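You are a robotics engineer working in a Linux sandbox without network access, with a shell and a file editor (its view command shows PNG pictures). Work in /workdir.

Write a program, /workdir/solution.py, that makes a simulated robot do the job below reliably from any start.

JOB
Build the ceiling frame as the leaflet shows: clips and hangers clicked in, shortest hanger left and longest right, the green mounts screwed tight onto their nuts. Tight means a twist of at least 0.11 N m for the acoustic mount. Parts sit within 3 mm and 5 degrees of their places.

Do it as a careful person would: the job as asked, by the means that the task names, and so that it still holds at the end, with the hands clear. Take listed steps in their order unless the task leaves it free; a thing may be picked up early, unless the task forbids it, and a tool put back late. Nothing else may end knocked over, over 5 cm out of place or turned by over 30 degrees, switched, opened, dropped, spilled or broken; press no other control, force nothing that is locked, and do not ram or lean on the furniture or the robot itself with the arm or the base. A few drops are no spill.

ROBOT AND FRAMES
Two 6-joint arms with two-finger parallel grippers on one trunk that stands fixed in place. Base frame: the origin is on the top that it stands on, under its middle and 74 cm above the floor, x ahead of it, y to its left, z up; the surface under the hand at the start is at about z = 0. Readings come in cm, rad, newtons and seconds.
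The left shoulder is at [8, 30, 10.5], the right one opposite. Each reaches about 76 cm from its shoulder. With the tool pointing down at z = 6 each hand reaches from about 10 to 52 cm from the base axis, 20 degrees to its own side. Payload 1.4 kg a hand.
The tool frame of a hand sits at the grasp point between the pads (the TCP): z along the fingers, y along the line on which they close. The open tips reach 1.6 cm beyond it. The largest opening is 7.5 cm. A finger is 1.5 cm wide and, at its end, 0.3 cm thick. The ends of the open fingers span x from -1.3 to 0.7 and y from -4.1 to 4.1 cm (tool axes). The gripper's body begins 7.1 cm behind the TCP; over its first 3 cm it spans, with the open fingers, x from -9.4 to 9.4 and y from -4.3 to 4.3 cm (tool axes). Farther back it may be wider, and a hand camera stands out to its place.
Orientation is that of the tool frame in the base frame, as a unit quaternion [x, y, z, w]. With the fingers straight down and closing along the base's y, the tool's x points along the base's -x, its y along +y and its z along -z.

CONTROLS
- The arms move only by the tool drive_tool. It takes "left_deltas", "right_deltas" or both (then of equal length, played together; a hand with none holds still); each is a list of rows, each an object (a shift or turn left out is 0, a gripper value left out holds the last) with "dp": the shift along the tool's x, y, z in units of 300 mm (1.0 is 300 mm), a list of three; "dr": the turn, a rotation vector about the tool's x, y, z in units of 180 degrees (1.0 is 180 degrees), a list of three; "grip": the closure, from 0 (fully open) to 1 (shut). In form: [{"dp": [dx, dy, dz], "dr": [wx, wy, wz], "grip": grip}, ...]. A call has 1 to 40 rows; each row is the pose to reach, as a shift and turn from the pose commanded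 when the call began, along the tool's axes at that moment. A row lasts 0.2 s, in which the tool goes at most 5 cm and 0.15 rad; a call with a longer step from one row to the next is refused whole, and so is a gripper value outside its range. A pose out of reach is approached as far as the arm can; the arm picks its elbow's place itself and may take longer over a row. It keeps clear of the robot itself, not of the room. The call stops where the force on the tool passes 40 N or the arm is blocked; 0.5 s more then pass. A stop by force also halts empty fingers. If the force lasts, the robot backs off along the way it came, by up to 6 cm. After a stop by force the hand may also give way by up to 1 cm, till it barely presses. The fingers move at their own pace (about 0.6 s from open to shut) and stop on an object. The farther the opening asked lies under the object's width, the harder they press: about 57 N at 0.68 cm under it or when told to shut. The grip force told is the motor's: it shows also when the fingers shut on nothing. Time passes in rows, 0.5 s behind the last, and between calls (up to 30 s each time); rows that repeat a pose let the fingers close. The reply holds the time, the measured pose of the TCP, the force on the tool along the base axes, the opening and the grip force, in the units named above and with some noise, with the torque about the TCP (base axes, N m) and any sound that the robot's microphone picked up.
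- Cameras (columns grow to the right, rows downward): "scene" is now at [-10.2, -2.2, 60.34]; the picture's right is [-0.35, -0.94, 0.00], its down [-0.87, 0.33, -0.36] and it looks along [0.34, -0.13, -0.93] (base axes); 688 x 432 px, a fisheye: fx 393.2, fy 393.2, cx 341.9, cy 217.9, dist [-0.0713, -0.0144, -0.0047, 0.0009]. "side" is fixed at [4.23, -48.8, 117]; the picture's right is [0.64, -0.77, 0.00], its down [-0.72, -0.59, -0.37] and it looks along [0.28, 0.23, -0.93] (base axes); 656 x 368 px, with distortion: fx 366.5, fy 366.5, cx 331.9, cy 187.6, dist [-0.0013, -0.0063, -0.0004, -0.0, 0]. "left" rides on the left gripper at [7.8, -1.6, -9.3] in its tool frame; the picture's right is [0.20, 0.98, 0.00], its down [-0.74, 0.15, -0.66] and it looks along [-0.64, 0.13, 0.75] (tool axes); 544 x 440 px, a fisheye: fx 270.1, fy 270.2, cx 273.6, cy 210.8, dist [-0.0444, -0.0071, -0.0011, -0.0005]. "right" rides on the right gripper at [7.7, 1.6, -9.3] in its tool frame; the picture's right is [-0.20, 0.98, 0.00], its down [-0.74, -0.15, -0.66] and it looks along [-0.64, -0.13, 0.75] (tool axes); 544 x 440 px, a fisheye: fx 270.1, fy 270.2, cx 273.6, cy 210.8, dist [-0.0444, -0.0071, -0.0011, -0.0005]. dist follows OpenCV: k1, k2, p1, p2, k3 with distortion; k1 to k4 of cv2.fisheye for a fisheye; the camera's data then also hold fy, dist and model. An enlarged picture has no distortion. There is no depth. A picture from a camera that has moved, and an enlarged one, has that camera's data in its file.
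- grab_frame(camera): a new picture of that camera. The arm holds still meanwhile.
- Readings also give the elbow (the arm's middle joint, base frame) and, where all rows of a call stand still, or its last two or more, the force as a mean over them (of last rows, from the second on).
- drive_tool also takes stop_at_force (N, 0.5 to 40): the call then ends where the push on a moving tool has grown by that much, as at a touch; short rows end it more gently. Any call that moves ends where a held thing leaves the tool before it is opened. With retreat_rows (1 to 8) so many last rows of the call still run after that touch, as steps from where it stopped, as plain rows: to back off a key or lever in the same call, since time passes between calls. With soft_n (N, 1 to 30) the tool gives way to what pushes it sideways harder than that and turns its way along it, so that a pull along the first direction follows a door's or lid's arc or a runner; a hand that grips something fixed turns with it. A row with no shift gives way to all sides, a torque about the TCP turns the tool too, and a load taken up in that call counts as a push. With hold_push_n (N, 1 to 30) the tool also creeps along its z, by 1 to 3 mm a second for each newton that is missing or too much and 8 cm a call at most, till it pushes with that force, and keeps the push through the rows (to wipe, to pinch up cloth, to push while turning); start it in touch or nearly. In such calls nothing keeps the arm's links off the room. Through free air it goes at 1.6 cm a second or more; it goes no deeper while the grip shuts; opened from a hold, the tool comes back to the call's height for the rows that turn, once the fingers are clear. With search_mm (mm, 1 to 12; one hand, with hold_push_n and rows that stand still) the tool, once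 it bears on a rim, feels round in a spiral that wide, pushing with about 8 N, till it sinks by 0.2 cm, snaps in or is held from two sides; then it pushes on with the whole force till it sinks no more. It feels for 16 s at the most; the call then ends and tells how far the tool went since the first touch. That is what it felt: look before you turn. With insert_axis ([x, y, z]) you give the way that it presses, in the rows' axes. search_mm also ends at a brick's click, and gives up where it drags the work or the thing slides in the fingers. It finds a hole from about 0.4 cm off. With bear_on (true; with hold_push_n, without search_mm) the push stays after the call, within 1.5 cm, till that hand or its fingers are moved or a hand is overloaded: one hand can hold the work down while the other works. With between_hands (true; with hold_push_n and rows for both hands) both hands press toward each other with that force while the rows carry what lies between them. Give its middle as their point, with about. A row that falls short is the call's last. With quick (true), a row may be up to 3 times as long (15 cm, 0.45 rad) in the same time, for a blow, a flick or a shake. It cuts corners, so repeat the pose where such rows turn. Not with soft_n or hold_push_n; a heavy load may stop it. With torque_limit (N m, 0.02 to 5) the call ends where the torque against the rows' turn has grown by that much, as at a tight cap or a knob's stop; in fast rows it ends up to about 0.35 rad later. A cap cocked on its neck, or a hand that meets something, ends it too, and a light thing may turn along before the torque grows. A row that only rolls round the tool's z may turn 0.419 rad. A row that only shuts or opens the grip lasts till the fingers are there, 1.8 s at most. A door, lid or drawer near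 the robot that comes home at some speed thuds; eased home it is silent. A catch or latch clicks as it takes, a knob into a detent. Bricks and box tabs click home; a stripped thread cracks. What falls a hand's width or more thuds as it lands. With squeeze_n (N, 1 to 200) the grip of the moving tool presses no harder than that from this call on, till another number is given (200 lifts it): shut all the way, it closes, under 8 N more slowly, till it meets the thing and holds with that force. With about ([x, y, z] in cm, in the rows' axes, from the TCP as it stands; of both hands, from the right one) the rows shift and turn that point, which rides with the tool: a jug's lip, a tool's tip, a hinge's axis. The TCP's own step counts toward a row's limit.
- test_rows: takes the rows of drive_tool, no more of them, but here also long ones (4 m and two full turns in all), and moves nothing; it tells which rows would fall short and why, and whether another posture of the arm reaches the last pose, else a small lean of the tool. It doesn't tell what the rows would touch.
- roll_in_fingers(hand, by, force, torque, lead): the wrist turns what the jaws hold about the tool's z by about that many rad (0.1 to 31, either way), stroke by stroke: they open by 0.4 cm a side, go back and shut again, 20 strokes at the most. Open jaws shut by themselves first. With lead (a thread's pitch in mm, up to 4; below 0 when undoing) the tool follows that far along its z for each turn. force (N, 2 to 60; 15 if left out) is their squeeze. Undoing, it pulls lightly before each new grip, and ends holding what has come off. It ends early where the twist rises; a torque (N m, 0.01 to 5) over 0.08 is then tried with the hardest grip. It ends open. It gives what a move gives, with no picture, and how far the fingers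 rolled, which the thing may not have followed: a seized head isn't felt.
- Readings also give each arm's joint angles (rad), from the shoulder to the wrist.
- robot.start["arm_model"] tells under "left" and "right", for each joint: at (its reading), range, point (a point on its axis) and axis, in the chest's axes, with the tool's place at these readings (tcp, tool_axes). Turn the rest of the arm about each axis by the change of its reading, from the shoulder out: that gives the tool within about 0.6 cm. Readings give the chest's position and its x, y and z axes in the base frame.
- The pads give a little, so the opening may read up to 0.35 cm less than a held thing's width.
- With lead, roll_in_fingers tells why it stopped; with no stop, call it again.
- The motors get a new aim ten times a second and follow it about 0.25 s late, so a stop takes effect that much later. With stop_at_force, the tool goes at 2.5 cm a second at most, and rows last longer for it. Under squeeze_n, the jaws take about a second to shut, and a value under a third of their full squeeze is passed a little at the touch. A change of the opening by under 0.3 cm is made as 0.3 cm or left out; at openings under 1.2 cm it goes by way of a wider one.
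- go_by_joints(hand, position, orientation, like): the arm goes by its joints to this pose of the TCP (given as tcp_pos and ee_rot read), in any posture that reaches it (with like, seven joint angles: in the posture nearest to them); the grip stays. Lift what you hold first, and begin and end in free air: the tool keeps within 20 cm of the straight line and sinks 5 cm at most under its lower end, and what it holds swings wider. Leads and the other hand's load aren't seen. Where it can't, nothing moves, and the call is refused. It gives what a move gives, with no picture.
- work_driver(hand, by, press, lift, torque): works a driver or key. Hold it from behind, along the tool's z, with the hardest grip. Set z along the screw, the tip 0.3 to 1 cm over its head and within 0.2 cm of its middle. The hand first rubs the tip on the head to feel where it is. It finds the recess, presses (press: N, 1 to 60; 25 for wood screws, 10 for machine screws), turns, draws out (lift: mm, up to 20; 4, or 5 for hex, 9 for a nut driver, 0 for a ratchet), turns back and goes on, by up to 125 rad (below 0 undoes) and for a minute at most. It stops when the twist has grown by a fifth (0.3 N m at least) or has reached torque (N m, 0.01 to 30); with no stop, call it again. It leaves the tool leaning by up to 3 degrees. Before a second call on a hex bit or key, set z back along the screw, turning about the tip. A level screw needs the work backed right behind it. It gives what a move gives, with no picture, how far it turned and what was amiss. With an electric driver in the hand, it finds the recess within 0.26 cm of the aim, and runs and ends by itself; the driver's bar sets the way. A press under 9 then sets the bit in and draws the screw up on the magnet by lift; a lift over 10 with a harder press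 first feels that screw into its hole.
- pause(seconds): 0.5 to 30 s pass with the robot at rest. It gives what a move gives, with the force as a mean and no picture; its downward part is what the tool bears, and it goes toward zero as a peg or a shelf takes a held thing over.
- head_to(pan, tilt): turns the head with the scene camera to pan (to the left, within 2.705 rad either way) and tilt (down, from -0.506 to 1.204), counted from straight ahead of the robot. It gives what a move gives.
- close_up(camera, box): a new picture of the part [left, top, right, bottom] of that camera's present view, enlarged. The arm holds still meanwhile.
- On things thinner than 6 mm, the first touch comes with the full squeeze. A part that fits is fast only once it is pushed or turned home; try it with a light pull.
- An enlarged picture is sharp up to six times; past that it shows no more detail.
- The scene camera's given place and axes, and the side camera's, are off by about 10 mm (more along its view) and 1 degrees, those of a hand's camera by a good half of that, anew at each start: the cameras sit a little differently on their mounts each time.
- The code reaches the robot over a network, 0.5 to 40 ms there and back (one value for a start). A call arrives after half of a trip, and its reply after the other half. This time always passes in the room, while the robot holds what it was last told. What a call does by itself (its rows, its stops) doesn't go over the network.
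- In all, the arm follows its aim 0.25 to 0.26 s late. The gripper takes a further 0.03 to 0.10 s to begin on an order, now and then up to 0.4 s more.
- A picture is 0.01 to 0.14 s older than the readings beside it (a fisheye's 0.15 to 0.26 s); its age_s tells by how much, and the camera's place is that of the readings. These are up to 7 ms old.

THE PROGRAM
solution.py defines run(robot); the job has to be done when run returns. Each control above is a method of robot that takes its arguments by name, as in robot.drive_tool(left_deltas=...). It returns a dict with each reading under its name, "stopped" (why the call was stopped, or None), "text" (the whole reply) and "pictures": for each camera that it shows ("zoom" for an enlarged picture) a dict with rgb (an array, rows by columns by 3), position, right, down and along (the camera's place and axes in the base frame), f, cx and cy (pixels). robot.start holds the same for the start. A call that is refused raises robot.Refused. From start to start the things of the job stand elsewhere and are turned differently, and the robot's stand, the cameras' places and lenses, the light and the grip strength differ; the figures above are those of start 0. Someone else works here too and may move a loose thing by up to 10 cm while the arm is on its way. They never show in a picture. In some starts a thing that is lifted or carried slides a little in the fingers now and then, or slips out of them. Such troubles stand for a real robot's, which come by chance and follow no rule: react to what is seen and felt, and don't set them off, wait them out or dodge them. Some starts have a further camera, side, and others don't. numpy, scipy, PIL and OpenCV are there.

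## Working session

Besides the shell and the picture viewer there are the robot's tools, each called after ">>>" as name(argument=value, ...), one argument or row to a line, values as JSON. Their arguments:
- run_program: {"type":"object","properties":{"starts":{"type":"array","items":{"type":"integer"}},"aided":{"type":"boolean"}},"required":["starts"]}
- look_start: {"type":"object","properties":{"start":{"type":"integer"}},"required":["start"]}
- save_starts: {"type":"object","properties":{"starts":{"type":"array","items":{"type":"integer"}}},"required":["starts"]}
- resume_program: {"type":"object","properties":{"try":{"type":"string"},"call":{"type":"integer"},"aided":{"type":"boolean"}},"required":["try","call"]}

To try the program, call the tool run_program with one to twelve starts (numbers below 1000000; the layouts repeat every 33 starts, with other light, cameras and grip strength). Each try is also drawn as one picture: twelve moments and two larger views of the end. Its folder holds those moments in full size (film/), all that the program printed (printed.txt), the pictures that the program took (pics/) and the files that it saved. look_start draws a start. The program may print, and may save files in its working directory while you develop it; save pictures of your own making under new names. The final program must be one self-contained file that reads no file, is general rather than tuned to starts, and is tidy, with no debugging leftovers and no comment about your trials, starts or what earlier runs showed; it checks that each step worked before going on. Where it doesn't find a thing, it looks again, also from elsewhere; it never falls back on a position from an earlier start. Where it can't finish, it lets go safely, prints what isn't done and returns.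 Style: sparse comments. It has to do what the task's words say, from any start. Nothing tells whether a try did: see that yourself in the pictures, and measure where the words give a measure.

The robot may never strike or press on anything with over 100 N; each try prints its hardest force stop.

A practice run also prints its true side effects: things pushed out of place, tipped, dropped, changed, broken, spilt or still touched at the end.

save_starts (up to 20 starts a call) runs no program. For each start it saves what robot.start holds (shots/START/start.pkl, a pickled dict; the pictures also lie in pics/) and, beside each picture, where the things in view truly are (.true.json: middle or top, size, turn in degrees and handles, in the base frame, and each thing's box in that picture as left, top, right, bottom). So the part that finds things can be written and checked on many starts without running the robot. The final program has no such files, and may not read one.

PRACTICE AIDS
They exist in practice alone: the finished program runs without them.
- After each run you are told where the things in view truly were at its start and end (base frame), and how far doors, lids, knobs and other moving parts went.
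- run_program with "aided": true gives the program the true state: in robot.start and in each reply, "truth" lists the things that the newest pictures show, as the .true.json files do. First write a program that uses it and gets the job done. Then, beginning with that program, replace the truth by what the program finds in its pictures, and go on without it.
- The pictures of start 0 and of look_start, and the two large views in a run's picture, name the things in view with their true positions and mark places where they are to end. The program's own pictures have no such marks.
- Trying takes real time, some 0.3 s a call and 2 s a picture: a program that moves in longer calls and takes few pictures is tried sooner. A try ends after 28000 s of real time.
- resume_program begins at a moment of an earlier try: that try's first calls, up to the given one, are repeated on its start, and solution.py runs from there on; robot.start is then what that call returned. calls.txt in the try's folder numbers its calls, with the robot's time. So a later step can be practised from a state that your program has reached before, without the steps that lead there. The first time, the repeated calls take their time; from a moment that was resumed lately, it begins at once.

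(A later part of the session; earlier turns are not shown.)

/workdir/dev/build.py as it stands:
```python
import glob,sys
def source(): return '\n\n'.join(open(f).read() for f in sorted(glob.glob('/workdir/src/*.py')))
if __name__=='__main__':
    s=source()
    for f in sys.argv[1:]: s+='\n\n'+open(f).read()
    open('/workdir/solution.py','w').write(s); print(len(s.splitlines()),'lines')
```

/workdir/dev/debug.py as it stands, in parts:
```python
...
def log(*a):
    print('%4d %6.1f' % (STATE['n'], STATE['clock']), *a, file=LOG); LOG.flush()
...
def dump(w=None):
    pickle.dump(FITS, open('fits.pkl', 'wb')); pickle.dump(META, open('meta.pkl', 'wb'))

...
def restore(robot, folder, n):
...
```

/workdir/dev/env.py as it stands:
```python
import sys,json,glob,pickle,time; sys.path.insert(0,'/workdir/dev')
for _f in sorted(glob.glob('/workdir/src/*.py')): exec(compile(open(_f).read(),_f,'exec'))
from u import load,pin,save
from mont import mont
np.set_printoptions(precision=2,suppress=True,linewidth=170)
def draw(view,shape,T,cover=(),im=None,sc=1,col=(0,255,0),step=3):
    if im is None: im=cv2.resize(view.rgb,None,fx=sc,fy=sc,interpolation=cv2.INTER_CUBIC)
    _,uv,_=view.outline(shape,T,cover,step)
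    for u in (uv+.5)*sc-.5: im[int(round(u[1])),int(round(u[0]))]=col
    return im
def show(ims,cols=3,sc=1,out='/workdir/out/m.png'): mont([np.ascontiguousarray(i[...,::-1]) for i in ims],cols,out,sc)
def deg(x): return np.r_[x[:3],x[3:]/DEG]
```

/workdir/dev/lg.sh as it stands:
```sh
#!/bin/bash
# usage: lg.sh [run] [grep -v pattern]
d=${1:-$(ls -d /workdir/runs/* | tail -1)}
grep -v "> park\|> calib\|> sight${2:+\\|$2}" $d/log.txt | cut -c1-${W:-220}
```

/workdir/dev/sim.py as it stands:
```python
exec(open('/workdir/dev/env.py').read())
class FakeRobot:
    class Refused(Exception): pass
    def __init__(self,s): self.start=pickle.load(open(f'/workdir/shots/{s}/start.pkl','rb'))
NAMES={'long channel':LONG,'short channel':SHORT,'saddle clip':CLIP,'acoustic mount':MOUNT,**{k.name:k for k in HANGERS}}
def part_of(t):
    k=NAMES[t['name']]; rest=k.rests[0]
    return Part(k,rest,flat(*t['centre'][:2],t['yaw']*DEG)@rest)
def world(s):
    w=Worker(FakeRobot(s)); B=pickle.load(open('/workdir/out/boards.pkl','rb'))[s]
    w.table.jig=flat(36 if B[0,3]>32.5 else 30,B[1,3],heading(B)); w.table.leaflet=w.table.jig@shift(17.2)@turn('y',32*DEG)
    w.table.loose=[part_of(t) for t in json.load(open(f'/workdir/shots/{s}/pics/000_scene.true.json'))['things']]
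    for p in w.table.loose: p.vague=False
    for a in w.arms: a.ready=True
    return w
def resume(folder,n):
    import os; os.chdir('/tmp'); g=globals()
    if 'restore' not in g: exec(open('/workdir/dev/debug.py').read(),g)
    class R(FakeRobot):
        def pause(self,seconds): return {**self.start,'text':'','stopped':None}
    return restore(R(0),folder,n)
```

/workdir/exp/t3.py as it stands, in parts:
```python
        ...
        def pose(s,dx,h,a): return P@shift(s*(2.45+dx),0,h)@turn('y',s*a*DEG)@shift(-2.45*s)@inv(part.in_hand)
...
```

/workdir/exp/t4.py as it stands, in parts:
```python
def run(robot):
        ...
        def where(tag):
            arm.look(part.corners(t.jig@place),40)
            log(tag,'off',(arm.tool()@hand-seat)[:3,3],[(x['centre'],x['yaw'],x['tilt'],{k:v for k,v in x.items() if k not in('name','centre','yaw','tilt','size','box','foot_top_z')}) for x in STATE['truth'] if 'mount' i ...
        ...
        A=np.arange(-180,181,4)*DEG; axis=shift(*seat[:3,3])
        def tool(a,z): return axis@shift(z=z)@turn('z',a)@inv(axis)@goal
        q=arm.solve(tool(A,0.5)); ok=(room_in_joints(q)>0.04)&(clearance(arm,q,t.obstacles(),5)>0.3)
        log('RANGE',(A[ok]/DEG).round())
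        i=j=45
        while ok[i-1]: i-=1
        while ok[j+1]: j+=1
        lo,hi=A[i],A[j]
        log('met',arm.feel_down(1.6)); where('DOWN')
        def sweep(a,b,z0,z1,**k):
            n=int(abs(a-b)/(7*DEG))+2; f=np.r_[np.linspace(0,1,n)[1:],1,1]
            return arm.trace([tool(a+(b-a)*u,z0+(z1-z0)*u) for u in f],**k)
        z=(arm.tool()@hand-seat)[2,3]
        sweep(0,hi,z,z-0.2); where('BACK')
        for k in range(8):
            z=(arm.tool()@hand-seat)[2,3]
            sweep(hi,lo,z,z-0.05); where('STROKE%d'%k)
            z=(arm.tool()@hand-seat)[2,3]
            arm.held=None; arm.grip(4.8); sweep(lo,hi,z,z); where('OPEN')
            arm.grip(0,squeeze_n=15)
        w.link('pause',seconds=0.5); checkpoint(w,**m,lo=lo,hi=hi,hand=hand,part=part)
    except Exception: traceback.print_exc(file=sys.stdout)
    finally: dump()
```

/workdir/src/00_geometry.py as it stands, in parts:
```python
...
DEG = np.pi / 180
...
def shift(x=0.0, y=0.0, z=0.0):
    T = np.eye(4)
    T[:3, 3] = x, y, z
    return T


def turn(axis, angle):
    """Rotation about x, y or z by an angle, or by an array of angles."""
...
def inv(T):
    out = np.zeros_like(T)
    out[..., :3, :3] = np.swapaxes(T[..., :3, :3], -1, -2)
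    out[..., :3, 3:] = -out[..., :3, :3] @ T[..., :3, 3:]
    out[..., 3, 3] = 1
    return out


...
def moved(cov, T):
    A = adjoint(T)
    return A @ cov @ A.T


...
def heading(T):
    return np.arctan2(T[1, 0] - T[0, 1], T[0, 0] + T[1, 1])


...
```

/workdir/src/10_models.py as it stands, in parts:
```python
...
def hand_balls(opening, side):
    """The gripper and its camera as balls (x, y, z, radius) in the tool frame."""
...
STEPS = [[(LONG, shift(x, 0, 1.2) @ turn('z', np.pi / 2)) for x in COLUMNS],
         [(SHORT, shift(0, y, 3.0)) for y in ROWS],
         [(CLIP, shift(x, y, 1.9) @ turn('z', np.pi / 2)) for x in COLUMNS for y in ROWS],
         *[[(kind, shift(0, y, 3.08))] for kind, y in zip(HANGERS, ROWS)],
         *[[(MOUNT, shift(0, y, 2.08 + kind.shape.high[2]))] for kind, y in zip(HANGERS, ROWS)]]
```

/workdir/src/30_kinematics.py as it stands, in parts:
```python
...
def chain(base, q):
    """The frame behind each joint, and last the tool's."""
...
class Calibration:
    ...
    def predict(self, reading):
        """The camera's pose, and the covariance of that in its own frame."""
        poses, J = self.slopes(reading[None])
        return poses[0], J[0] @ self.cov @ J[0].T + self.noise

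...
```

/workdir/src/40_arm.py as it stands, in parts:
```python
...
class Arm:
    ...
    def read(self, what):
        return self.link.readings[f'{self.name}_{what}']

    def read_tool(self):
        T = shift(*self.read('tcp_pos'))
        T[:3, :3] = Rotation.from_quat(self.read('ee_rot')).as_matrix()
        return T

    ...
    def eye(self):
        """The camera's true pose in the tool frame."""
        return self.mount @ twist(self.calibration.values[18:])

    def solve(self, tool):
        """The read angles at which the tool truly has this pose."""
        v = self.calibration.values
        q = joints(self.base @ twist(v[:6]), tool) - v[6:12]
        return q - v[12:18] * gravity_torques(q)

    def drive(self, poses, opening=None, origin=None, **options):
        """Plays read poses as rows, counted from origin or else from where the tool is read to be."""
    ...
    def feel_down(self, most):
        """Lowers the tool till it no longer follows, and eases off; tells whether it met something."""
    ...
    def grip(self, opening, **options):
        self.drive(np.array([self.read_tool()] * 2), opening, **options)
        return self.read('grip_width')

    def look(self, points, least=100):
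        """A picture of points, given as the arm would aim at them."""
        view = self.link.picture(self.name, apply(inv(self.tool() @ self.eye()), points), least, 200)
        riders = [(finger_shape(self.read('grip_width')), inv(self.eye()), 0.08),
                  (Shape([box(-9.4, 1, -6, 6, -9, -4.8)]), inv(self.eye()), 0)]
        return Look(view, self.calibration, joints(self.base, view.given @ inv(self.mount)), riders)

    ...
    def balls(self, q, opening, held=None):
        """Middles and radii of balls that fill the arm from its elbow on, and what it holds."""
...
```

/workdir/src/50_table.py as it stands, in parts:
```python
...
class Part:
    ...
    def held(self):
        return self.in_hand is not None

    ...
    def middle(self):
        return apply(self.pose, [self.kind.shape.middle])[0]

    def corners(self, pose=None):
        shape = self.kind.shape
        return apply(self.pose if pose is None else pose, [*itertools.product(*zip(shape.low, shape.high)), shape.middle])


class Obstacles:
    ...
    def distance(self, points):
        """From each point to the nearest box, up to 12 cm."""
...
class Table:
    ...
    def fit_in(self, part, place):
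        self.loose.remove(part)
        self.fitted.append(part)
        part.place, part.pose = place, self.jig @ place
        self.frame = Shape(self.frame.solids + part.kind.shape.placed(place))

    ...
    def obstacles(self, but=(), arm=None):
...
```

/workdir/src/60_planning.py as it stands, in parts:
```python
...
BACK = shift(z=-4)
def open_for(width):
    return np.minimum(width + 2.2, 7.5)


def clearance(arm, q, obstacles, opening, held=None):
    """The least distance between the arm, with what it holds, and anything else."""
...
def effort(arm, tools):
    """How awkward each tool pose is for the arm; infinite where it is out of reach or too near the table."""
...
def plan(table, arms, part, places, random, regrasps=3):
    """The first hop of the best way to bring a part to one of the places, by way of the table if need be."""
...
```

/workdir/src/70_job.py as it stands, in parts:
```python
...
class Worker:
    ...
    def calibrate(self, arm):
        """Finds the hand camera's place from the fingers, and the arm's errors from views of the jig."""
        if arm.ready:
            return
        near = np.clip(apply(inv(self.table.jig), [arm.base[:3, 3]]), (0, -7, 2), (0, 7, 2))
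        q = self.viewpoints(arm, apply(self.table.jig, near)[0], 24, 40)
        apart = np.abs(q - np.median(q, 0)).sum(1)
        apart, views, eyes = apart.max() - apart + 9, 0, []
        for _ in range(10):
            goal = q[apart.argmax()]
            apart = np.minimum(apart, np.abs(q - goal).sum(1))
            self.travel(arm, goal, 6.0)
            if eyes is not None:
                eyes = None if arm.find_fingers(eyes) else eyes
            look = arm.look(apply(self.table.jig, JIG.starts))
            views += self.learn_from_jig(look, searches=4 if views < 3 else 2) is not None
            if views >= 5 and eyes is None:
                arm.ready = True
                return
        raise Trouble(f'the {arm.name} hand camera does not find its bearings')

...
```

>>> resume_program(
  try="021_start2",
  call=707,
  aided=true,
)

```text
start 2: the program ran to its end; ended at 919 s after 13 calls; force stops 0; side effects: none; picture: runs/022_start2/film.png
truly, at the start (base frame, cm): long channel middle [28.2, -24.1, 0.9], turned 9.0 degrees; long channel middle [29.7, -34.3, 0.9], turned -2.0 degrees; short channel middle [14.1, -6.1, 0.9], turned 82.0 degrees; short channel middle [22.3, 21.0, 0.9], turned 12.0 degrees; short channel middle [36.6, 36.2, 0.9], turned -4.0 degrees; saddle clip middle [16.6, -49.6, 1.6], turned -125.0 degrees; saddle clip middle [22.9, -58.5, 1.6], turned -149.0 degrees; saddle clip middle [34.9, -50.6, 1.6], turned 21.0 degrees; saddle clip middle [25.0, -50.0, 1.6], turned -116.0 degrees; saddle clip middle [51.0, -37.6, 1.6], turned -80.0 degrees; saddle clip middle [53.4, -47.1, 1.6], turned 157.0 degrees; short hanger middle [38.0, 47.2, 1.3], turned -28.0 degrees; medium hanger middle [27.9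, 50.5, 1.3], turned -110.0 degrees; long hanger middle [18.1, 45.4, 1.0], turned -52.0 degrees; acoustic mount middle [44.0, 20.5, 1.5], turned 54.0 degrees; acoustic mount middle [46.3, 28.3, 1.5], turned -105.0 degrees
truly, at the end (base frame, cm): long channel middle [43.2, -2.1, 2.1], turned 90.0 degrees; long channel middle [28.8, -2.0, 2.1], turned 90.0 degrees; short channel middle [36.0, -12.5, 3.9], turned 0.0 degrees; short channel middle [36.0, -2.0, 3.9], turned 0.0 degrees; short channel middle [35.9, 8.4, 3.9], turned 0.0 degrees; saddle clip middle [16.6, -49.6, 1.6], turned -125.0 degrees; saddle clip middle [28.8, -2.0, 3.5], turned -90.0 degrees; saddle clip middle [43.2, -12.6, 3.6], turned 90.0 degrees; saddle clip middle [28.8, -12.6, 3.6], turned -90.0 degrees; saddle clip middle [28.8, 8.5, 3.5], turned -91.0 degrees; saddle clip middle [43.2, 8.4, 3.5], turned -91.0 degrees; short hanger middle [35.9, 8.4, 7.0], turned -180.0 degrees; medium hanger middle [36.0, -2.0, 8.0], turned 0.0 degrees; long hanger middle [36.0, -12.5, 9.0], turned -1.0 degrees; acoustic mount middle [35.9, 8.4, 11.4], turned 42.0 degrees; acoustic mount middle [46.3, 28.3, 1.5], turned -105.0 degrees
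Traceback (most recent call last):
  File "solution.py", line 1574, in run
    sweep(0,hi,z,z-0.2); where('BACK')
    ~~~~~^^^^^^^^^^^^^^
  File "solution.py", line 1572, in sweep
    return arm.trace([tool(a+(b-a)*u,z0+(z1-z0)*u) for u in f],**k)
           ~~~~~~~~~^^^^^^^^^^^^^^^^^^^^^^^^^^^^^^^^^^^^^^^^^^^^^^^
  File "solution.py", line 811, in trace
    return self.drive(chain(self.base, self.solve(np.array(tools)))[-1], opening, **options)
           ~~~~~~~~~~^^^^^^^^^^^^^^^^^^^^^^^^^^^^^^^^^^^^^^^^^^^^^^^^^^^^^^^^^^^^^^^^^^^^^^^
  File "solution.py", line 775, in drive
    raise Lost(self.release())
<run_path>.Lost: the mount is gone
```

```bash
cd /workdir && tail -5 $(ls -d runs/* | tail -1)/printed.txt; W=190 dev/lg.sh "" | sed 's/stops so far: .//' | head -70
```

```text
    return self.drive(chain(self.base, self.solve(np.array(tools)))[-1], opening, **options)
           ~~~~~~~~~~^^^^^^^^^^^^^^^^^^^^^^^^^^^^^^^^^^^^^^^^^^^^^^^^^^^^^^^^^^^^^^^^^^^^^^^
  File "solution.py", line 775, in drive
    raise Lost(self.release())
<run_path>.Lost: the mount is gone
 708  906.7  . pause r 0 {'seconds': 0.5} [ 18.47 -49.57  13.71] F [ 0.6  0.4 -0.2] M [ 0.   -0.04  0.01] w 1.87 0.0 
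 708  906.7 RANGE [-84. -80. -76. -72. -68. -64. -60. -56. -52. -48. -44. -40. -36. -32. -28. -24. -20. -16. -12.  -8.  -4.   0.   4.   8.  12.  16.  20.  24.  28.  32.  36.  40.  44.  48.  
  72.  76.]
 709  907.7  . drive l 2  [36.02  9.13 13.94] F [ 1.6 -1.  -0.3] M [ 0.03  0.02 -0.01] w 3.65 56.4 
 710  908.6  . drive l 2  [36.01  9.05 13.75] F [ 2.1 -0.8  1.2] M [-0.01  0.   -0.02] w 3.65 56.7 
 711  909.5  . drive l 2  [36.02  9.07 13.72] F [ 2.7 -1.4  4.7] M [0.04 0.05 0.  ] w 3.65 56.2 
 712  910.5  . drive l 2  [36.02  9.09 13.67] F [1.  0.1 2.5] M [ 0.03  0.06 -0.02] w 3.65 57.2 
 713  911.4  . drive l 2  [36.06  9.08 13.33] F [ 0.9 -0.3  1.1] M [-0.02 -0.01  0.  ] w 3.65 56.7 
 714  912.3  . drive l 2  [36.02  9.12 13.09] F [ 0.5 -1.1  3. ] M [ 0.   -0.06  0.  ] w 3.65 56.9 
 715  913.2  . drive l 2  [36.01  9.13 13.08] F [ 1.2 -0.2  5.3] M [-0.02  0.03  0.02] w 3.65 56.8 
 716  914.2  . drive l 2  [35.99  9.14 13.07] F [ 2.3 -0.3  5.2] M [0.08 0.18 0.02] w 3.65 57.1 
 717  915.1  . drive l 2  [35.99  9.15 13.05] F [ 1.7 -0.6  7.9] M [0.18 0.19 0.03] w 3.65 56.8 
 718  916.0  . drive l 2  [35.99  9.14 13.08] F [-1.5  1.1  0.1] M [ 0.05 -0.02 -0.01] w 3.65 57.3 
 718  916.0 met True
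 719  916.0 DOWN off [-0.02 -0.04  0.32] [([36.0, 8.5, 11.4], 47.0, 0, {})]
 720  919.2  . drive l 13  [38.33 10.81 13.52] F [ 0.6  0.1 -0.7] M [ 0.04  0.01 -0.01] w 0.0 40.3  | stopped in row 12 (left hand): the held thing left the tool; the commande
```

```bash
cd /workdir && tail -1 runs/022_start2/log.txt; ls runs/022_start2/film runs/022_start2/pics | tail -22 | tr '\n' ' '; cat > /tmp/a.py <<'E'
exec(open('/workdir/dev/sim.py').read())
w,m=resume('021_start2',707); arm,goal=m['arm'],m['goal']; seat=goal@arm.held.in_hand; axis=shift(*seat[:3,3])
print(arm.calibration.values[:3],arm.calibration.values[3:18]/DEG, arm.calibration.values[18:21]); print(arm.held.in_hand, seat)
for a in range(-84,77,20):
    T=axis@shift(z=0.3)@turn('z',a*DEG)@inv(axis)@goal; q=arm.solve(T); P,c=arm.calibration.predict(q); c=moved(c-arm.calibration.noise,inv(arm.eye())@np.eye(4)) if 0 else moved(c-arm.calibration.noise,arm.eye())
    print(a,T[:3,3],chain(arm.base,q)[-1][:3,3],q,np.sqrt(np.diag(c))[:3])
E
python3 /tmp/a.py
```

```text
 720  919.2  . drive l 13  [38.33 10.81 13.52] F [ 0.6  0.1 -0.7] M [ 0.04  0.01 -0.01] w 0.0 40.3 stops so far: 1 | stopped in row 12 (left hand): the held thing left the tool; the commanded pose is now the measured one
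runs/022_start2/film: 00_536s.png 01_564s.png 02_594s.png 03_627s.png 04_660s.png 05_696s.png 06_733s.png 07_772s.png 08_813s.png 09_856s.png 10_903s.png 11_919s.png  runs/022_start2/pics: 780_zoom.json 780_zoom.png [-0.97  1.7  -0.17] [ 0.19 -0.64  0.02  0.04 -0.45 -0.43 -2.48  0.97  2.96  0.    0.07 -0.01  0.48  1.11  0.  ] [-0.27  0.24 -0.46]
[[-0.84  0.47 -0.27  0.72]
 [ 0.49  0.87 -0.01  0.02]
 [ 0.23 -0.14 -0.96  3.54]
 [ 0.    0.    0.    1.  ]] [[ 1.    0.   -0.   36.14]
 [-0.    1.   -0.   10.  ]
 [ 0.    0.    1.    9.55]
 [ 0.    0.    0.    1.  ]]
-84 [36.23 10.26 13.45] [36.23  9.58 13.21] [-0.59  0.42  1.03  1.71  0.26  1.33] [0.03 0.04 0.03]
-64 [36.14 10.28 13.45] [36.14  9.51 13.16] [-0.59  0.38  1.08  1.59  0.23  0.97] [0.03 0.03 0.03]
-44 [36.04 10.26 13.45] [36.08  9.41 13.12] [-0.59  0.35  1.13  1.51  0.17  0.61] [0.03 0.03 0.03]
-24 [35.96 10.21 13.45] [36.05  9.29 13.1 ] [-0.6   0.33  1.16  1.45  0.08  0.27] [0.03 0.03 0.03]
-4 [35.9  10.14 13.45] [36.05  9.17 13.09] [-0.6   0.33  1.16  1.43 -0.01 -0.07] [0.03 0.03 0.03]
16 [35.87 10.05 13.45] [36.1   9.07 13.1 ] [-0.61  0.33  1.15  1.45 -0.11 -0.42] [0.03 0.03 0.03]
36 [35.87  9.96 13.45] [36.17  8.99 13.12] [-0.61  0.35  1.13  1.51 -0.19 -0.76] [0.03 0.03 0.03]
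56 [35.9   9.87 13.45] [36.27  8.94 13.15] [-0.62  0.38  1.08  1.6  -0.25 -1.12] [0.03 0.03 0.03]
76 [35.96  9.79 13.45] [36.38  8.93 13.2 ] [-0.62  0.42  1.02  1.71 -0.28 -1.48] [0.03 0.04 0.03]
```

```bash
cd /workdir && tail -4 runs/022_start2/calls.txt; python3 - <<'E'
s=open('exp/t4.py').read()
s=s.replace("        log('met',arm.feel_down(1.6)); where('DOWN')\n","")
s=s.replace("        sweep(0,hi,z,z-0.2); where('BACK')\n","        arm.grip(0,squeeze_n=12); log('W',arm.read('grip_width'))\n")
s=s.replace("sweep(hi,lo,z,z-0.05)","sweep(hi if k else 0,lo,z,z-0.05,torque_limit=0.15)").replace("squeeze_n=15","squeeze_n=12").replace("range(8)","range(10)")
s=s.replace("arm.grip(4.8); sweep(lo,hi,z,z); where('OPEN')","arm.grip(4.8); sweep(heading(arm.tool()@inv(goal)),hi,z,z)")
open('exp/t4.py','w').write(s)
E
python3 dev/build.py dev/debug.py exp/t4.py
```

```text
717 915.1 s drive_tool
718 916.0 s drive_tool
719 916.0 s close_up
720 919.2 s drive_tool
1582 lines
```

>>> resume_program(
  try="022_start2",
  call=718,
  aided=true,
)

```text
start 2: the program ran to its end; ended at 1060 s after 53 calls; force stops 0; side effects: cf mount0 is still touched; picture: runs/023_start2/film.png
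truly, at the start (base frame, cm): long channel middle [28.2, -24.1, 0.9], turned 9.0 degrees; long channel middle [29.7, -34.3, 0.9], turned -2.0 degrees; short channel middle [14.1, -6.1, 0.9], turned 82.0 degrees; short channel middle [22.3, 21.0, 0.9], turned 12.0 degrees; short channel middle [36.6, 36.2, 0.9], turned -4.0 degrees; saddle clip middle [16.6, -49.6, 1.6], turned -125.0 degrees; saddle clip middle [22.9, -58.5, 1.6], turned -149.0 degrees; saddle clip middle [34.9, -50.6, 1.6], turned 21.0 degrees; saddle clip middle [25.0, -50.0, 1.6], turned -116.0 degrees; saddle clip middle [51.0, -37.6, 1.6], turned -80.0 degrees; saddle clip middle [53.4, -47.1, 1.6], turned 157.0 degrees; short hanger middle [38.0, 47.2, 1.3], turned -28.0 degrees; medium hanger middle [27.9, 50.5, 1.3], turned -110.0 degrees; long hanger middle [18.1, 45.4, 1.0], turned -52.0 degrees; acoustic mount middle [44.0, 20.5, 1.5], turned 54.0 degrees; acoustic mount middle [46.3, 28.3, 1.5], turned -105.0 degrees
truly, at the end (base frame, cm): long channel middle [43.2, -2.1, 2.1], turned 90.0 degrees; long channel middle [28.8, -2.0, 2.1], turned 90.0 degrees; short channel middle [36.0, -12.5, 3.9], turned 0.0 degrees; short channel middle [36.1, -2.0, 3.9], turned 0.0 degrees; short channel middle [36.0, 8.5, 3.9], turned 0.0 degrees; saddle clip middle [16.6, -49.6, 1.6], turned -125.0 degrees; saddle clip middle [28.8, -2.0, 3.5], turned -91.0 degrees; saddle clip middle [43.1, -12.6, 3.6], turned 89.0 degrees; saddle clip middle [28.8, -12.5, 3.6], turned -90.0 degrees; saddle clip middle [28.9, 8.5, 3.5], turned -91.0 degrees; saddle clip middle [43.2, 8.4, 3.5], turned -91.0 degrees; short hanger middle [36.0, 8.5, 7.0], turned -180.0 degrees; medium hanger middle [36.1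, -2.0, 8.0], turned 0.0 degrees; long hanger middle [36.0, -12.5, 9.0], turned -1.0 degrees; acoustic mount middle [36.0, 8.5, 11.0], turned 53.0 degrees; acoustic mount middle [46.3, 28.3, 1.5], turned -105.0 degrees
```

```bash
cd /workdir && tail -5 $(ls -d runs/* | tail -1)/printed.txt; W=290 dev/lg.sh "" "RANGE" | sed 's/stops so far: .//; s/ \. drive//' | head -70
```

```text
 708  917.0  . pause r 0 {'seconds': 0.5} [ 18.43 -49.55  13.71] F [0.5 0.1 0.2] M [-0.01  0.01  0.  ] w 1.87 0.0 
  72.  76.]
 709  918.0  l 2 {'squeeze_n': 12} [36.01  9.15 13.08] F [-1.4  1.4  1. ] M [-0.01 -0.07 -0.02] w 3.67 12.7 
 709  918.0 W 3.67
 710  921.9  l 15 {'torque_limit': 0.15} [36.12  9.62 13.16] F [-0.3  0.9  1.2] M [0.08 0.18 0.02] w 3.67 13.2 
 711  921.9 STROKE0 off [-0.1   0.03  0.26] [([35.9, 8.5, 11.4], -36.0, 0, {})]
 712  923.1  l 2  [36.16  9.53 12.99] F [-0.6  0.5  0.1] M [0.05 0.02 0.05] w 4.77 0.0 
 713  928.6  l 25  [36.42  8.81 12.98] F [-0.3  0.  -0.8] M [ 0.   -0.05 -0.02] w 4.77 0.1 
 714  930.6  l 2 {'squeeze_n': 12} [36.31  8.88 12.99] F [-1.2  1.4  0.2] M [-0.05 -0.09 -0.01] w 3.7 10.8 
 715  936.9  l 25 {'torque_limit': 0.15} [36.25  9.7  12.94] F [-1.7  1.3 -0.2] M [0.03 0.03 0.05] w 3.7 11.8 
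 716  936.9 STROKE1 off [0.04 0.14 0.03] [([36.0, 8.4, 11.4], 165.0, 0, {})]
 717  938.1  l 2  [36.29  9.68 12.93] F [-0.5 -0.5 -0.4] M [ 0.07 -0.02  0.03] w 4.8 0.1 
 718  943.6  l 25  [36.46  8.84 12.93] F [-0.1  1.3 -0.8] M [ 0.02  0.   -0.02] w 4.8 0.0 
 719  945.7  l 2 {'squeeze_n': 12} [36.41  8.91 12.97] F [-1.   1.   0.7] M [-0.04 -0.12  0.  ] w 3.7 11.4 
 720  951.6  l 25 {'torque_limit': 0.15} [36.19  9.61 12.96] F [ 2.3 -1.   0.7] M [-0.02 -0.01  0.03] w 3.7 11.7 
 721  951.6 STROKE2 off [-0.02  0.06  0.05] [([36.0, 8.4, 11.3], 7.0, 0, {})]
 722  952.8  l 2  [36.24  9.53 12.93] F [-0.9  0.8 -0.4] M [ 0.02 -0.03  0.  ] w 4.8 0.1 
 723  958.4  l 25  [36.35  8.9  12.94] F [-1.8  0.9  0.1] M [ 0.01 -0.02 -0.03] w 4.8 0.0 
 724  959.9  l 2 {'squeeze_n': 12} [36.37  8.89 12.93] F [-0.7  0.4 -0.7] M [-0.06 -0.03 -0.05] w 3.7 14.9 
 725  965.4  l 25 {'torque_limit': 0.15} [36.23  9.71 12.89] F [-2.   1.1  0.2] M [-0.01 -0.01  0.05] w 3.7 15.0 
 726  965.4 STROKE3 off [ 0.03  0.15 -0.02] [([36.0, 8.4, 11.3], -153.0, 0, {})]
 727  966.6  l 2  [36.31  9.67 12.85] F [-0.3  0.8 -0.3] M [0.   0.   0.04] w 4.8 0.1 
 728  972.1  l 25  [36.34  8.84 12.91] F [-1.2  1.  -0.7] M [ 0.    0.   -0.02] w 4.8 0.1 
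 729  973.8  l 2 {'squeeze_n': 12} [36.33  8.85 12.91] F [ 0.7  0.5 -0.8] M [ 0.   -0.06  0.  ] w 3.7 15.2 
 730  981.4  l 25 {'torque_limit': 0.15} [36.24  9.77 12.85] F [-0.4 -0.5  2. ] M [0.1  0.19 0.02] w 3.7 15.3 
 731  981.4 STROKE4 off [ 0.05  0.23 -0.06] [([36.0, 8.5, 11.2], 49.0, 0, {})]
 732  982.5  l 2  [36.23  9.65 12.82] F [-1.3  0.4 -1.4] M [ 0.   -0.05  0.04] w 4.8 0.1 
 733  988.1  l 25  [36.33  8.82 12.92] F [-1.1  0.4  0.1] M [-0.02 -0.02 -0.01] w 4.8 0.0 
 734  989.8  l 2 {'squeeze_n': 12} [36.34  8.89 12.87] F [0.  0.8 0.3] M [-0.01 -0.02 -0.04] w 3.74 7.1 
 735  995.3  l 25 {'torque_limit': 0.15} [36.3   9.73 12.85] F [-1.7  0.8 -1.1] M [-0.06 -0.2  -0.01] w 3.74 7.3 
 736  995.3 STROKE5 off [ 0.09  0.19 -0.07] [([36.0, 8.4, 11.2], -111.0, 0, {})]
 737  996.5  l 2  [36.36  9.66 12.85] F [ 0.2  0.5 -0.3] M [ 0.04 -0.05 -0.05] w 4.84 0.2 
 738 1002.0  l 25  [36.18  8.82 12.86] F [-1.7  1.4 -1.1] M [-0.03  0.02 -0.04] w 4.84 0.0 
 739 1003.6  l 2 {'squeeze_n': 12} [36.26  8.82 12.84] F [ 0.4 -0.4  1.3] M [-0.03 -0.03  0.01] w 3.72 14.5 
 740 1011.1  l 25 {'torque_limit': 0.15} [36.23  9.83 12.83] F [-1.6  1.2 -0.1] M [0.02 0.   0.04] w 3.72 15.4 
 741 1011.1 STROKE6 off [ 0.03  0.29 -0.08] [([35.9, 8.5, 11.1], 89.0, 0, {})]
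 742 1012.3  l 2  [36.21  9.78 12.79] F [-1.1  0.2 -0.7] M [ 0.03 -0.05  0.01] w 4.82 0.1 
 743 1017.8  l 25  [36.37  8.72 12.88] F [-1.1  0.  -0.7] M [-0.01  0.01 -0.01] w 4.82 0.0 
 744 1019.5  l 2 {'squeeze_n': 12} [36.29  8.84 12.9 ] F [-1.1  1.4 -0.8] M [-0.1  -0.08  0.02] w 3.7 14.4 
 745 1026.3  l 25 {'torque_limit': 0.15} [36.24  9.67 12.84] F [-1.9  1.4  0.1] M [-0.03 -0.02  0.02] w 3.7 14.6 
 746 1026.3 STROKE7 off [ 0.03  0.12 -0.07] [([36.0, 8.4, 11.1], -70.0, 0, {})]
 747 1027.4  l 2  [36.31  9.53 12.87] F [ 0.7  0.3 -0.1] M [ 0.   -0.01 -0.01] w 4.8 0.0 
 748 1033.0  l 25  [36.33  8.89 12.76] F [-0.9  1.  -0.6] M [-0.01 -0.02 -0.03] w 4.8 0.0 
 749 1034.7  l 2 {'squeeze_n': 12} [36.38  8.91 12.76] F [-1.2  1.1  0.6] M [-0.05 -0.05 -0.02] w 3.7 14.2 
 750 1041.0  l 25 {'torque_limit': 0.15} [36.25  9.64 12.74] F [ 0.  -0.4  0.2] M [-0.01  0.05  0.01] w 3.7 14.5 
 751 1041.0 STROKE8 off [ 0.05  0.08 -0.17] [([36.0, 8.4, 11.0], 131.0, 0, {})]
 752 1042.2  l 2  [36.25  9.64 12.73] F [-0.6  1.1 -0.9] M [ 0.04 -0.02  0.04] w 4.8 0.0 
 753 1047.7  l 25  [36.26  8.9  12.76] F [-1.7  1.1 -0.8] M [ 0.01  0.02 -0.02] w 4.8 0.1 
 754 1049.3  l 2 {'squeeze_n': 12} [36.29  8.91 12.76] F [0.6 0.3 0.5] M [-0.01  0.    0.06] w 3.72 7.7 
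 755 1052.8  l 25 {'torque_limit': 0.15} [35.93  9.28 12.67] F [0.6 0.4 0.6] M [ 0.01  0.04 -0.17] w 3.72 7.8  | stopped in row 12 (left hand): the torque grew by the amount asked; the commanded pose is now the measured one
 756 1052.8 STROKE9 off [-0.14  0.17 -0.14] [([36.0, 8.5, 11.0], 53.0, 0, {})]
 757 1053.8  l 2  [35.95  9.3  12.67] F [ 0.2  0.  -0.5] M [ 0.02 -0.04 -0.02] w 4.82 0.1 
 758 1057.1  l 14  [36.21  8.88 12.82] F [-1.   1.4 -0.2] M [-0.01  0.02 -0.01] w 4.82 0.1 
 759 1058.9  l 2 {'squeeze_n': 12} [36.26  8.89 12.81] F [-0.9 -0.1  1.6] M [0.02 0.02 0.01] w 3.7 15.3 
 760 1059.9  . pause r 0 {'seconds': 0.5} [ 18.38 -49.54  13.71] F [-0.1 -0.1  0.1] M [ 0.    0.01 -0.05] w 1.87 0.0 
 760 1059.9 CHECKPOINT 760
```

```bash
cd /workdir && tail -2 runs/023_start2/calls.txt; cat > exp/t5.py <<'E'
def run(robot):
    try:
        w,m=restore(robot,'023_start2',760); t=w.table; arm,goal,place,part,hand=m['arm'],m['goal'],m['place'],m['part'],m['hand']
        seat=goal@hand; axis=shift(*seat[:3,3])
        def truth():
            arm.look(part.corners(t.jig@place),30)
            return [(x['centre'][2],x['yaw']) for x in STATE['truth'] if 'mount' in x['name']][:1]
        arm.grip(0,squeeze_n=40)
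        def step(d):
            T=arm.read_tool(); P=axis@turn('z',d*DEG)@inv(axis)@arm.tool(); P=chain(arm.base,arm.solve(P))[-1]
            r=arm.drive(np.array([P]*4),origin=T)
            return r
        total=0
        for d in [-1]*10+[-2]*10+[-3]*10:
            r=step(d); total+=d
            log('STEP',total,'%.1f'%(heading(arm.tool()@inv(goal))/DEG),arm.read('wrist_torque')[2],truth() if total%4==0 else '',[l for l in r['text'].split('\n') if 'heard' in l])
            if 'crack' in r['text']: break
    except Exception: traceback.print_exc(file=sys.stdout)
    finally: dump()
E
python3 dev/build.py dev/debug.py exp/t5.py
```

```text
770 1058.9 s drive_tool
771 1059.9 s pause
1572 lines
```

>>> resume_program(
  try="023_start2",
  call=771,
  aided=true,
)

```text
start 2: the program ran to its end; ended at 1103 s after 42 calls; force stops 0; side effects: cf mount0 is still touched; picture: runs/024_start2/film.png
truly, at the start (base frame, cm): long channel middle [28.2, -24.1, 0.9], turned 9.0 degrees; long channel middle [29.7, -34.3, 0.9], turned -2.0 degrees; short channel middle [14.1, -6.1, 0.9], turned 82.0 degrees; short channel middle [22.3, 21.0, 0.9], turned 12.0 degrees; short channel middle [36.6, 36.2, 0.9], turned -4.0 degrees; saddle clip middle [16.6, -49.6, 1.6], turned -125.0 degrees; saddle clip middle [22.9, -58.5, 1.6], turned -149.0 degrees; saddle clip middle [34.9, -50.6, 1.6], turned 21.0 degrees; saddle clip middle [25.0, -50.0, 1.6], turned -116.0 degrees; saddle clip middle [51.0, -37.6, 1.6], turned -80.0 degrees; saddle clip middle [53.4, -47.1, 1.6], turned 157.0 degrees; short hanger middle [38.0, 47.2, 1.3], turned -28.0 degrees; medium hanger middle [27.9, 50.5, 1.3], turned -110.0 degrees; long hanger middle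 [18.1, 45.4, 1.0], turned -52.0 degrees; acoustic mount middle [44.0, 20.5, 1.5], turned 54.0 degrees; acoustic mount middle [46.3, 28.3, 1.5], turned -105.0 degrees
truly, at the end (base frame, cm): long channel middle [43.2, -2.1, 2.1], turned 90.0 degrees; long channel middle [28.8, -2.0, 2.1], turned 90.0 degrees; short channel middle [36.0, -12.5, 3.9], turned 0.0 degrees; short channel middle [36.1, -2.0, 3.9], turned 0.0 degrees; short channel middle [36.0, 8.5, 3.9], turned 0.0 degrees; saddle clip middle [16.6, -49.6, 1.6], turned -125.0 degrees; saddle clip middle [28.8, -2.0, 3.5], turned -91.0 degrees; saddle clip middle [43.1, -12.6, 3.6], turned 89.0 degrees; saddle clip middle [28.8, -12.5, 3.6], turned -90.0 degrees; saddle clip middle [28.9, 8.5, 3.5], turned -91.0 degrees; saddle clip middle [43.2, 8.4, 3.5], turned -91.0 degrees; short hanger middle [36.0, 8.5, 7.0], turned 180.0 degrees; medium hanger middle [36.1, -2.0, 8.0], turned 0.0 degrees; long hanger middle [36.0, -12.5, 9.0], turned -1.0 degrees; acoustic mount middle [36.0, 8.5, 11.0], turned 47.0 degrees; acoustic mount middle [46.3, 28.3, 1.5], turned -105.0 degrees
```

```bash
cd /workdir && tail -5 $(ls -d runs/* | tail -1)/printed.txt; W=290 dev/lg.sh "" "RANGE" | grep STEP | cut -c18- | paste - - | head -70; W=290 dev/lg.sh "" "RANGE" | tail -4
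```

```text
-1 76.1 0.1  []	-2 75.8 0.16  []
-3 74.8 0.22  []	-4 74.2 0.13 [(11.0, 51.0)] []
-5 72.6 0.18  []	-6 72.1 0.21  []
-7 71.0 0.19  []	-8 70.5 0.33 [(11.0, 47.0)] []
-9 70.3 0.45  []	-10 70.2 0.61  []
-12 68.3 0.6 [(11.0, 47.0)] []	-14 67.2 0.7  []
-16 65.4 0.75 [(11.0, 47.0)] []	-18 63.5 0.84  []
-20 62.2 0.95 [(11.0, 47.0)] []	-22 60.8 1.0  []
-24 58.7 1.0 [(11.0, 47.0)] []	-26 56.7 0.94  []
-28 54.9 0.98 [(11.0, 47.0)] []	-30 53.5 1.09  []
-33 50.1 1.0  []	-36 46.2 0.84 [(11.0, 47.0)] []
-39 43.0 0.79  []	-42 41.0 1.0  []
-45 39.2 1.17  []	-48 36.6 1.14 [(11.0, 47.0)] []
-51 33.3 1.21  []	-54 30.1 1.04  []
-57 26.1 0.92  []	-60 22.3 0.77 [(11.0, 47.0)] []
 800 1101.4  . drive l 4  [36.64  9.03 12.72] F [ 0.9 -1.   1.1] M [0.   0.05 0.92] w 3.7 35.0 stops so far: 1
 800 1101.4 STEP -57 26.1 0.92  []
 801 1102.7  . drive l 4  [36.69  9.02 12.73] F [ 2.1 -1.1  0.6] M [0.03 0.04 0.77] w 3.65 32.3 stops so far: 1
 802 1102.7 STEP -60 22.3 0.77 [(11.0, 47.0)] []
```

```bash
cd /workdir && cat > dev/t_why.py <<'E'
exec(open('/workdir/dev/sim.py').read())
def why(w,p):
    t=w.table; ob=t.obstacles(but=[p]); out=[]
    for arm in w.arms:
        T=p.pose@np.array([g.pose for g in p.kind.grasps]); e=effort(arm,T)+effort(arm,T@BACK); ok=np.flatnonzero(np.isfinite(e))
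        if not len(ok): out.append(arm.name+' unreachable'); continue
        cl=[clearance(arm,arm.solve(np.array([T[g],T[g]@shift(z=-1),T[g]@BACK])),ob,open_for(p.kind.grasps[g].width)).min() for g in ok]
        g=ok[np.argmax(cl)]; mid,r=arm.balls(arm.solve(np.array([T[g],T[g]@BACK])),open_for(p.kind.grasps[g].width)); d=np.minimum(mid[...,2],ob.distance(mid))-r; i=np.unravel_index(d.argmin(),d.shape)
        out.append('%s n%d best %.2f lean %.0f ball %d(%s) at %s'%(arm.name,len(ok),max(cl),np.arccos(-T[g][2,2])/DEG,i[1],hand_balls(5,1)[i[1]-6,:3],mid[i]))
    return out
for s in map(int,sys.argv[1:]):
    w=world(s); t=w.table
    for step in STEPS:
        places=[p for _,p in step]; kind=step[0][0]
        while places:
            cands=[p for p in t.loose if p.kind is kind]
            if not cands: break
            hops=[h for h in (plan(t,w.arms,p,places,w.random,0) for p in cands) if h] or [h for h in (plan(t,w.arms,p,places,w.random) for p in cands) if h]
            if not hops:
                p=cands[0]; print(s,'jig y %.0f'%t.jig[1,3],kind.name,p.middle()[:2],'yaw %.0f'%(heading(p.pose@inv(p.rest))/DEG),why(w,p)); t.fit_in(p,places.pop(0)); continue
            h=min(hops,key=lambda h:h.cost); pl=h.place if h.place is not None else places[0]
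            t.fit_in(h.part,pl); places=[p for p in places if p is not pl]
E
python3 dev/t_why.py 1 5 8 15 16 20 21 22 24
```

```text
1 jig y 12 medium hanger [43. 65.] yaw 128 ['left unreachable', 'right unreachable']
5 jig y 24 short channel [23.3 44.8] yaw 6 ['left n9 best -0.09 lean 24 ball 7([ 0.45 -2.66  1.45]) at [22.43 41.08  1.26]', 'right unreachable']
5 jig y 24 medium hanger [52.  72.7] yaw 24 ['left unreachable', 'right unreachable']
5 jig y 24 mount [61.7 49.4] yaw 104 ['left n18 best -1.25 lean 48 ball 31([-5.8  -3.75 -5.  ]) at [59.14 45.98 11.04]', 'right unreachable']
8 jig y 23 medium hanger [50.5 69.6] yaw -11 ['left unreachable', 'right unreachable']
15 jig y -17 long channel [ 39.1 -75.8] yaw 178 ['left unreachable', 'right n2 best 0.75 lean 40 ball 7([ 0.45 -2.66  1.45]) at [ 37.63 -79.36   0.91]']
16 jig y 24 short hanger [34.6 78.9] yaw 159 ['left unreachable', 'right unreachable']
20 jig y -28 long channel [ 34.1 -48.3] yaw 1 ['left unreachable', 'right n8 best -0.16 lean 16 ball 6([0.45 2.66 1.45]) at [ 32.75 -44.71   1.13]']
20 jig y -28 clip [ 54.  -77.4] yaw -96 ['left unreachable', 'right unreachable']
21 jig y -26 short channel [10.4  6.7] yaw 99 ['left n9 best -0.13 lean 24 ball 27([-0.6  -3.75 -5.  ]) at [6.12 3.66 6.73]', 'right n7 best -0.50 lean 40 ball 32([-8.3  3.7 -5.8]) at [ 5.7   6.66 12.09]']
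22 jig y -6 short channel [10.5  4.2] yaw -82 ['left n8 best -0.20 lean 16 ball 27([-0.6  -3.75 -5.  ]) at [6.05 2.06 7.05]', 'right n7 best -0.40 lean 40 ball 32([-8.3  3.7 -5.8]) at [ 5.8   4.25 12.09]']
24 jig y 25 mount [62.8 48.7] yaw 163 ['left n16 best -1.25 lean 48 ball 29([-3.2  -3.75 -5.  ]) at [58.71 46.24  9.11]', 'right unreachable']
```

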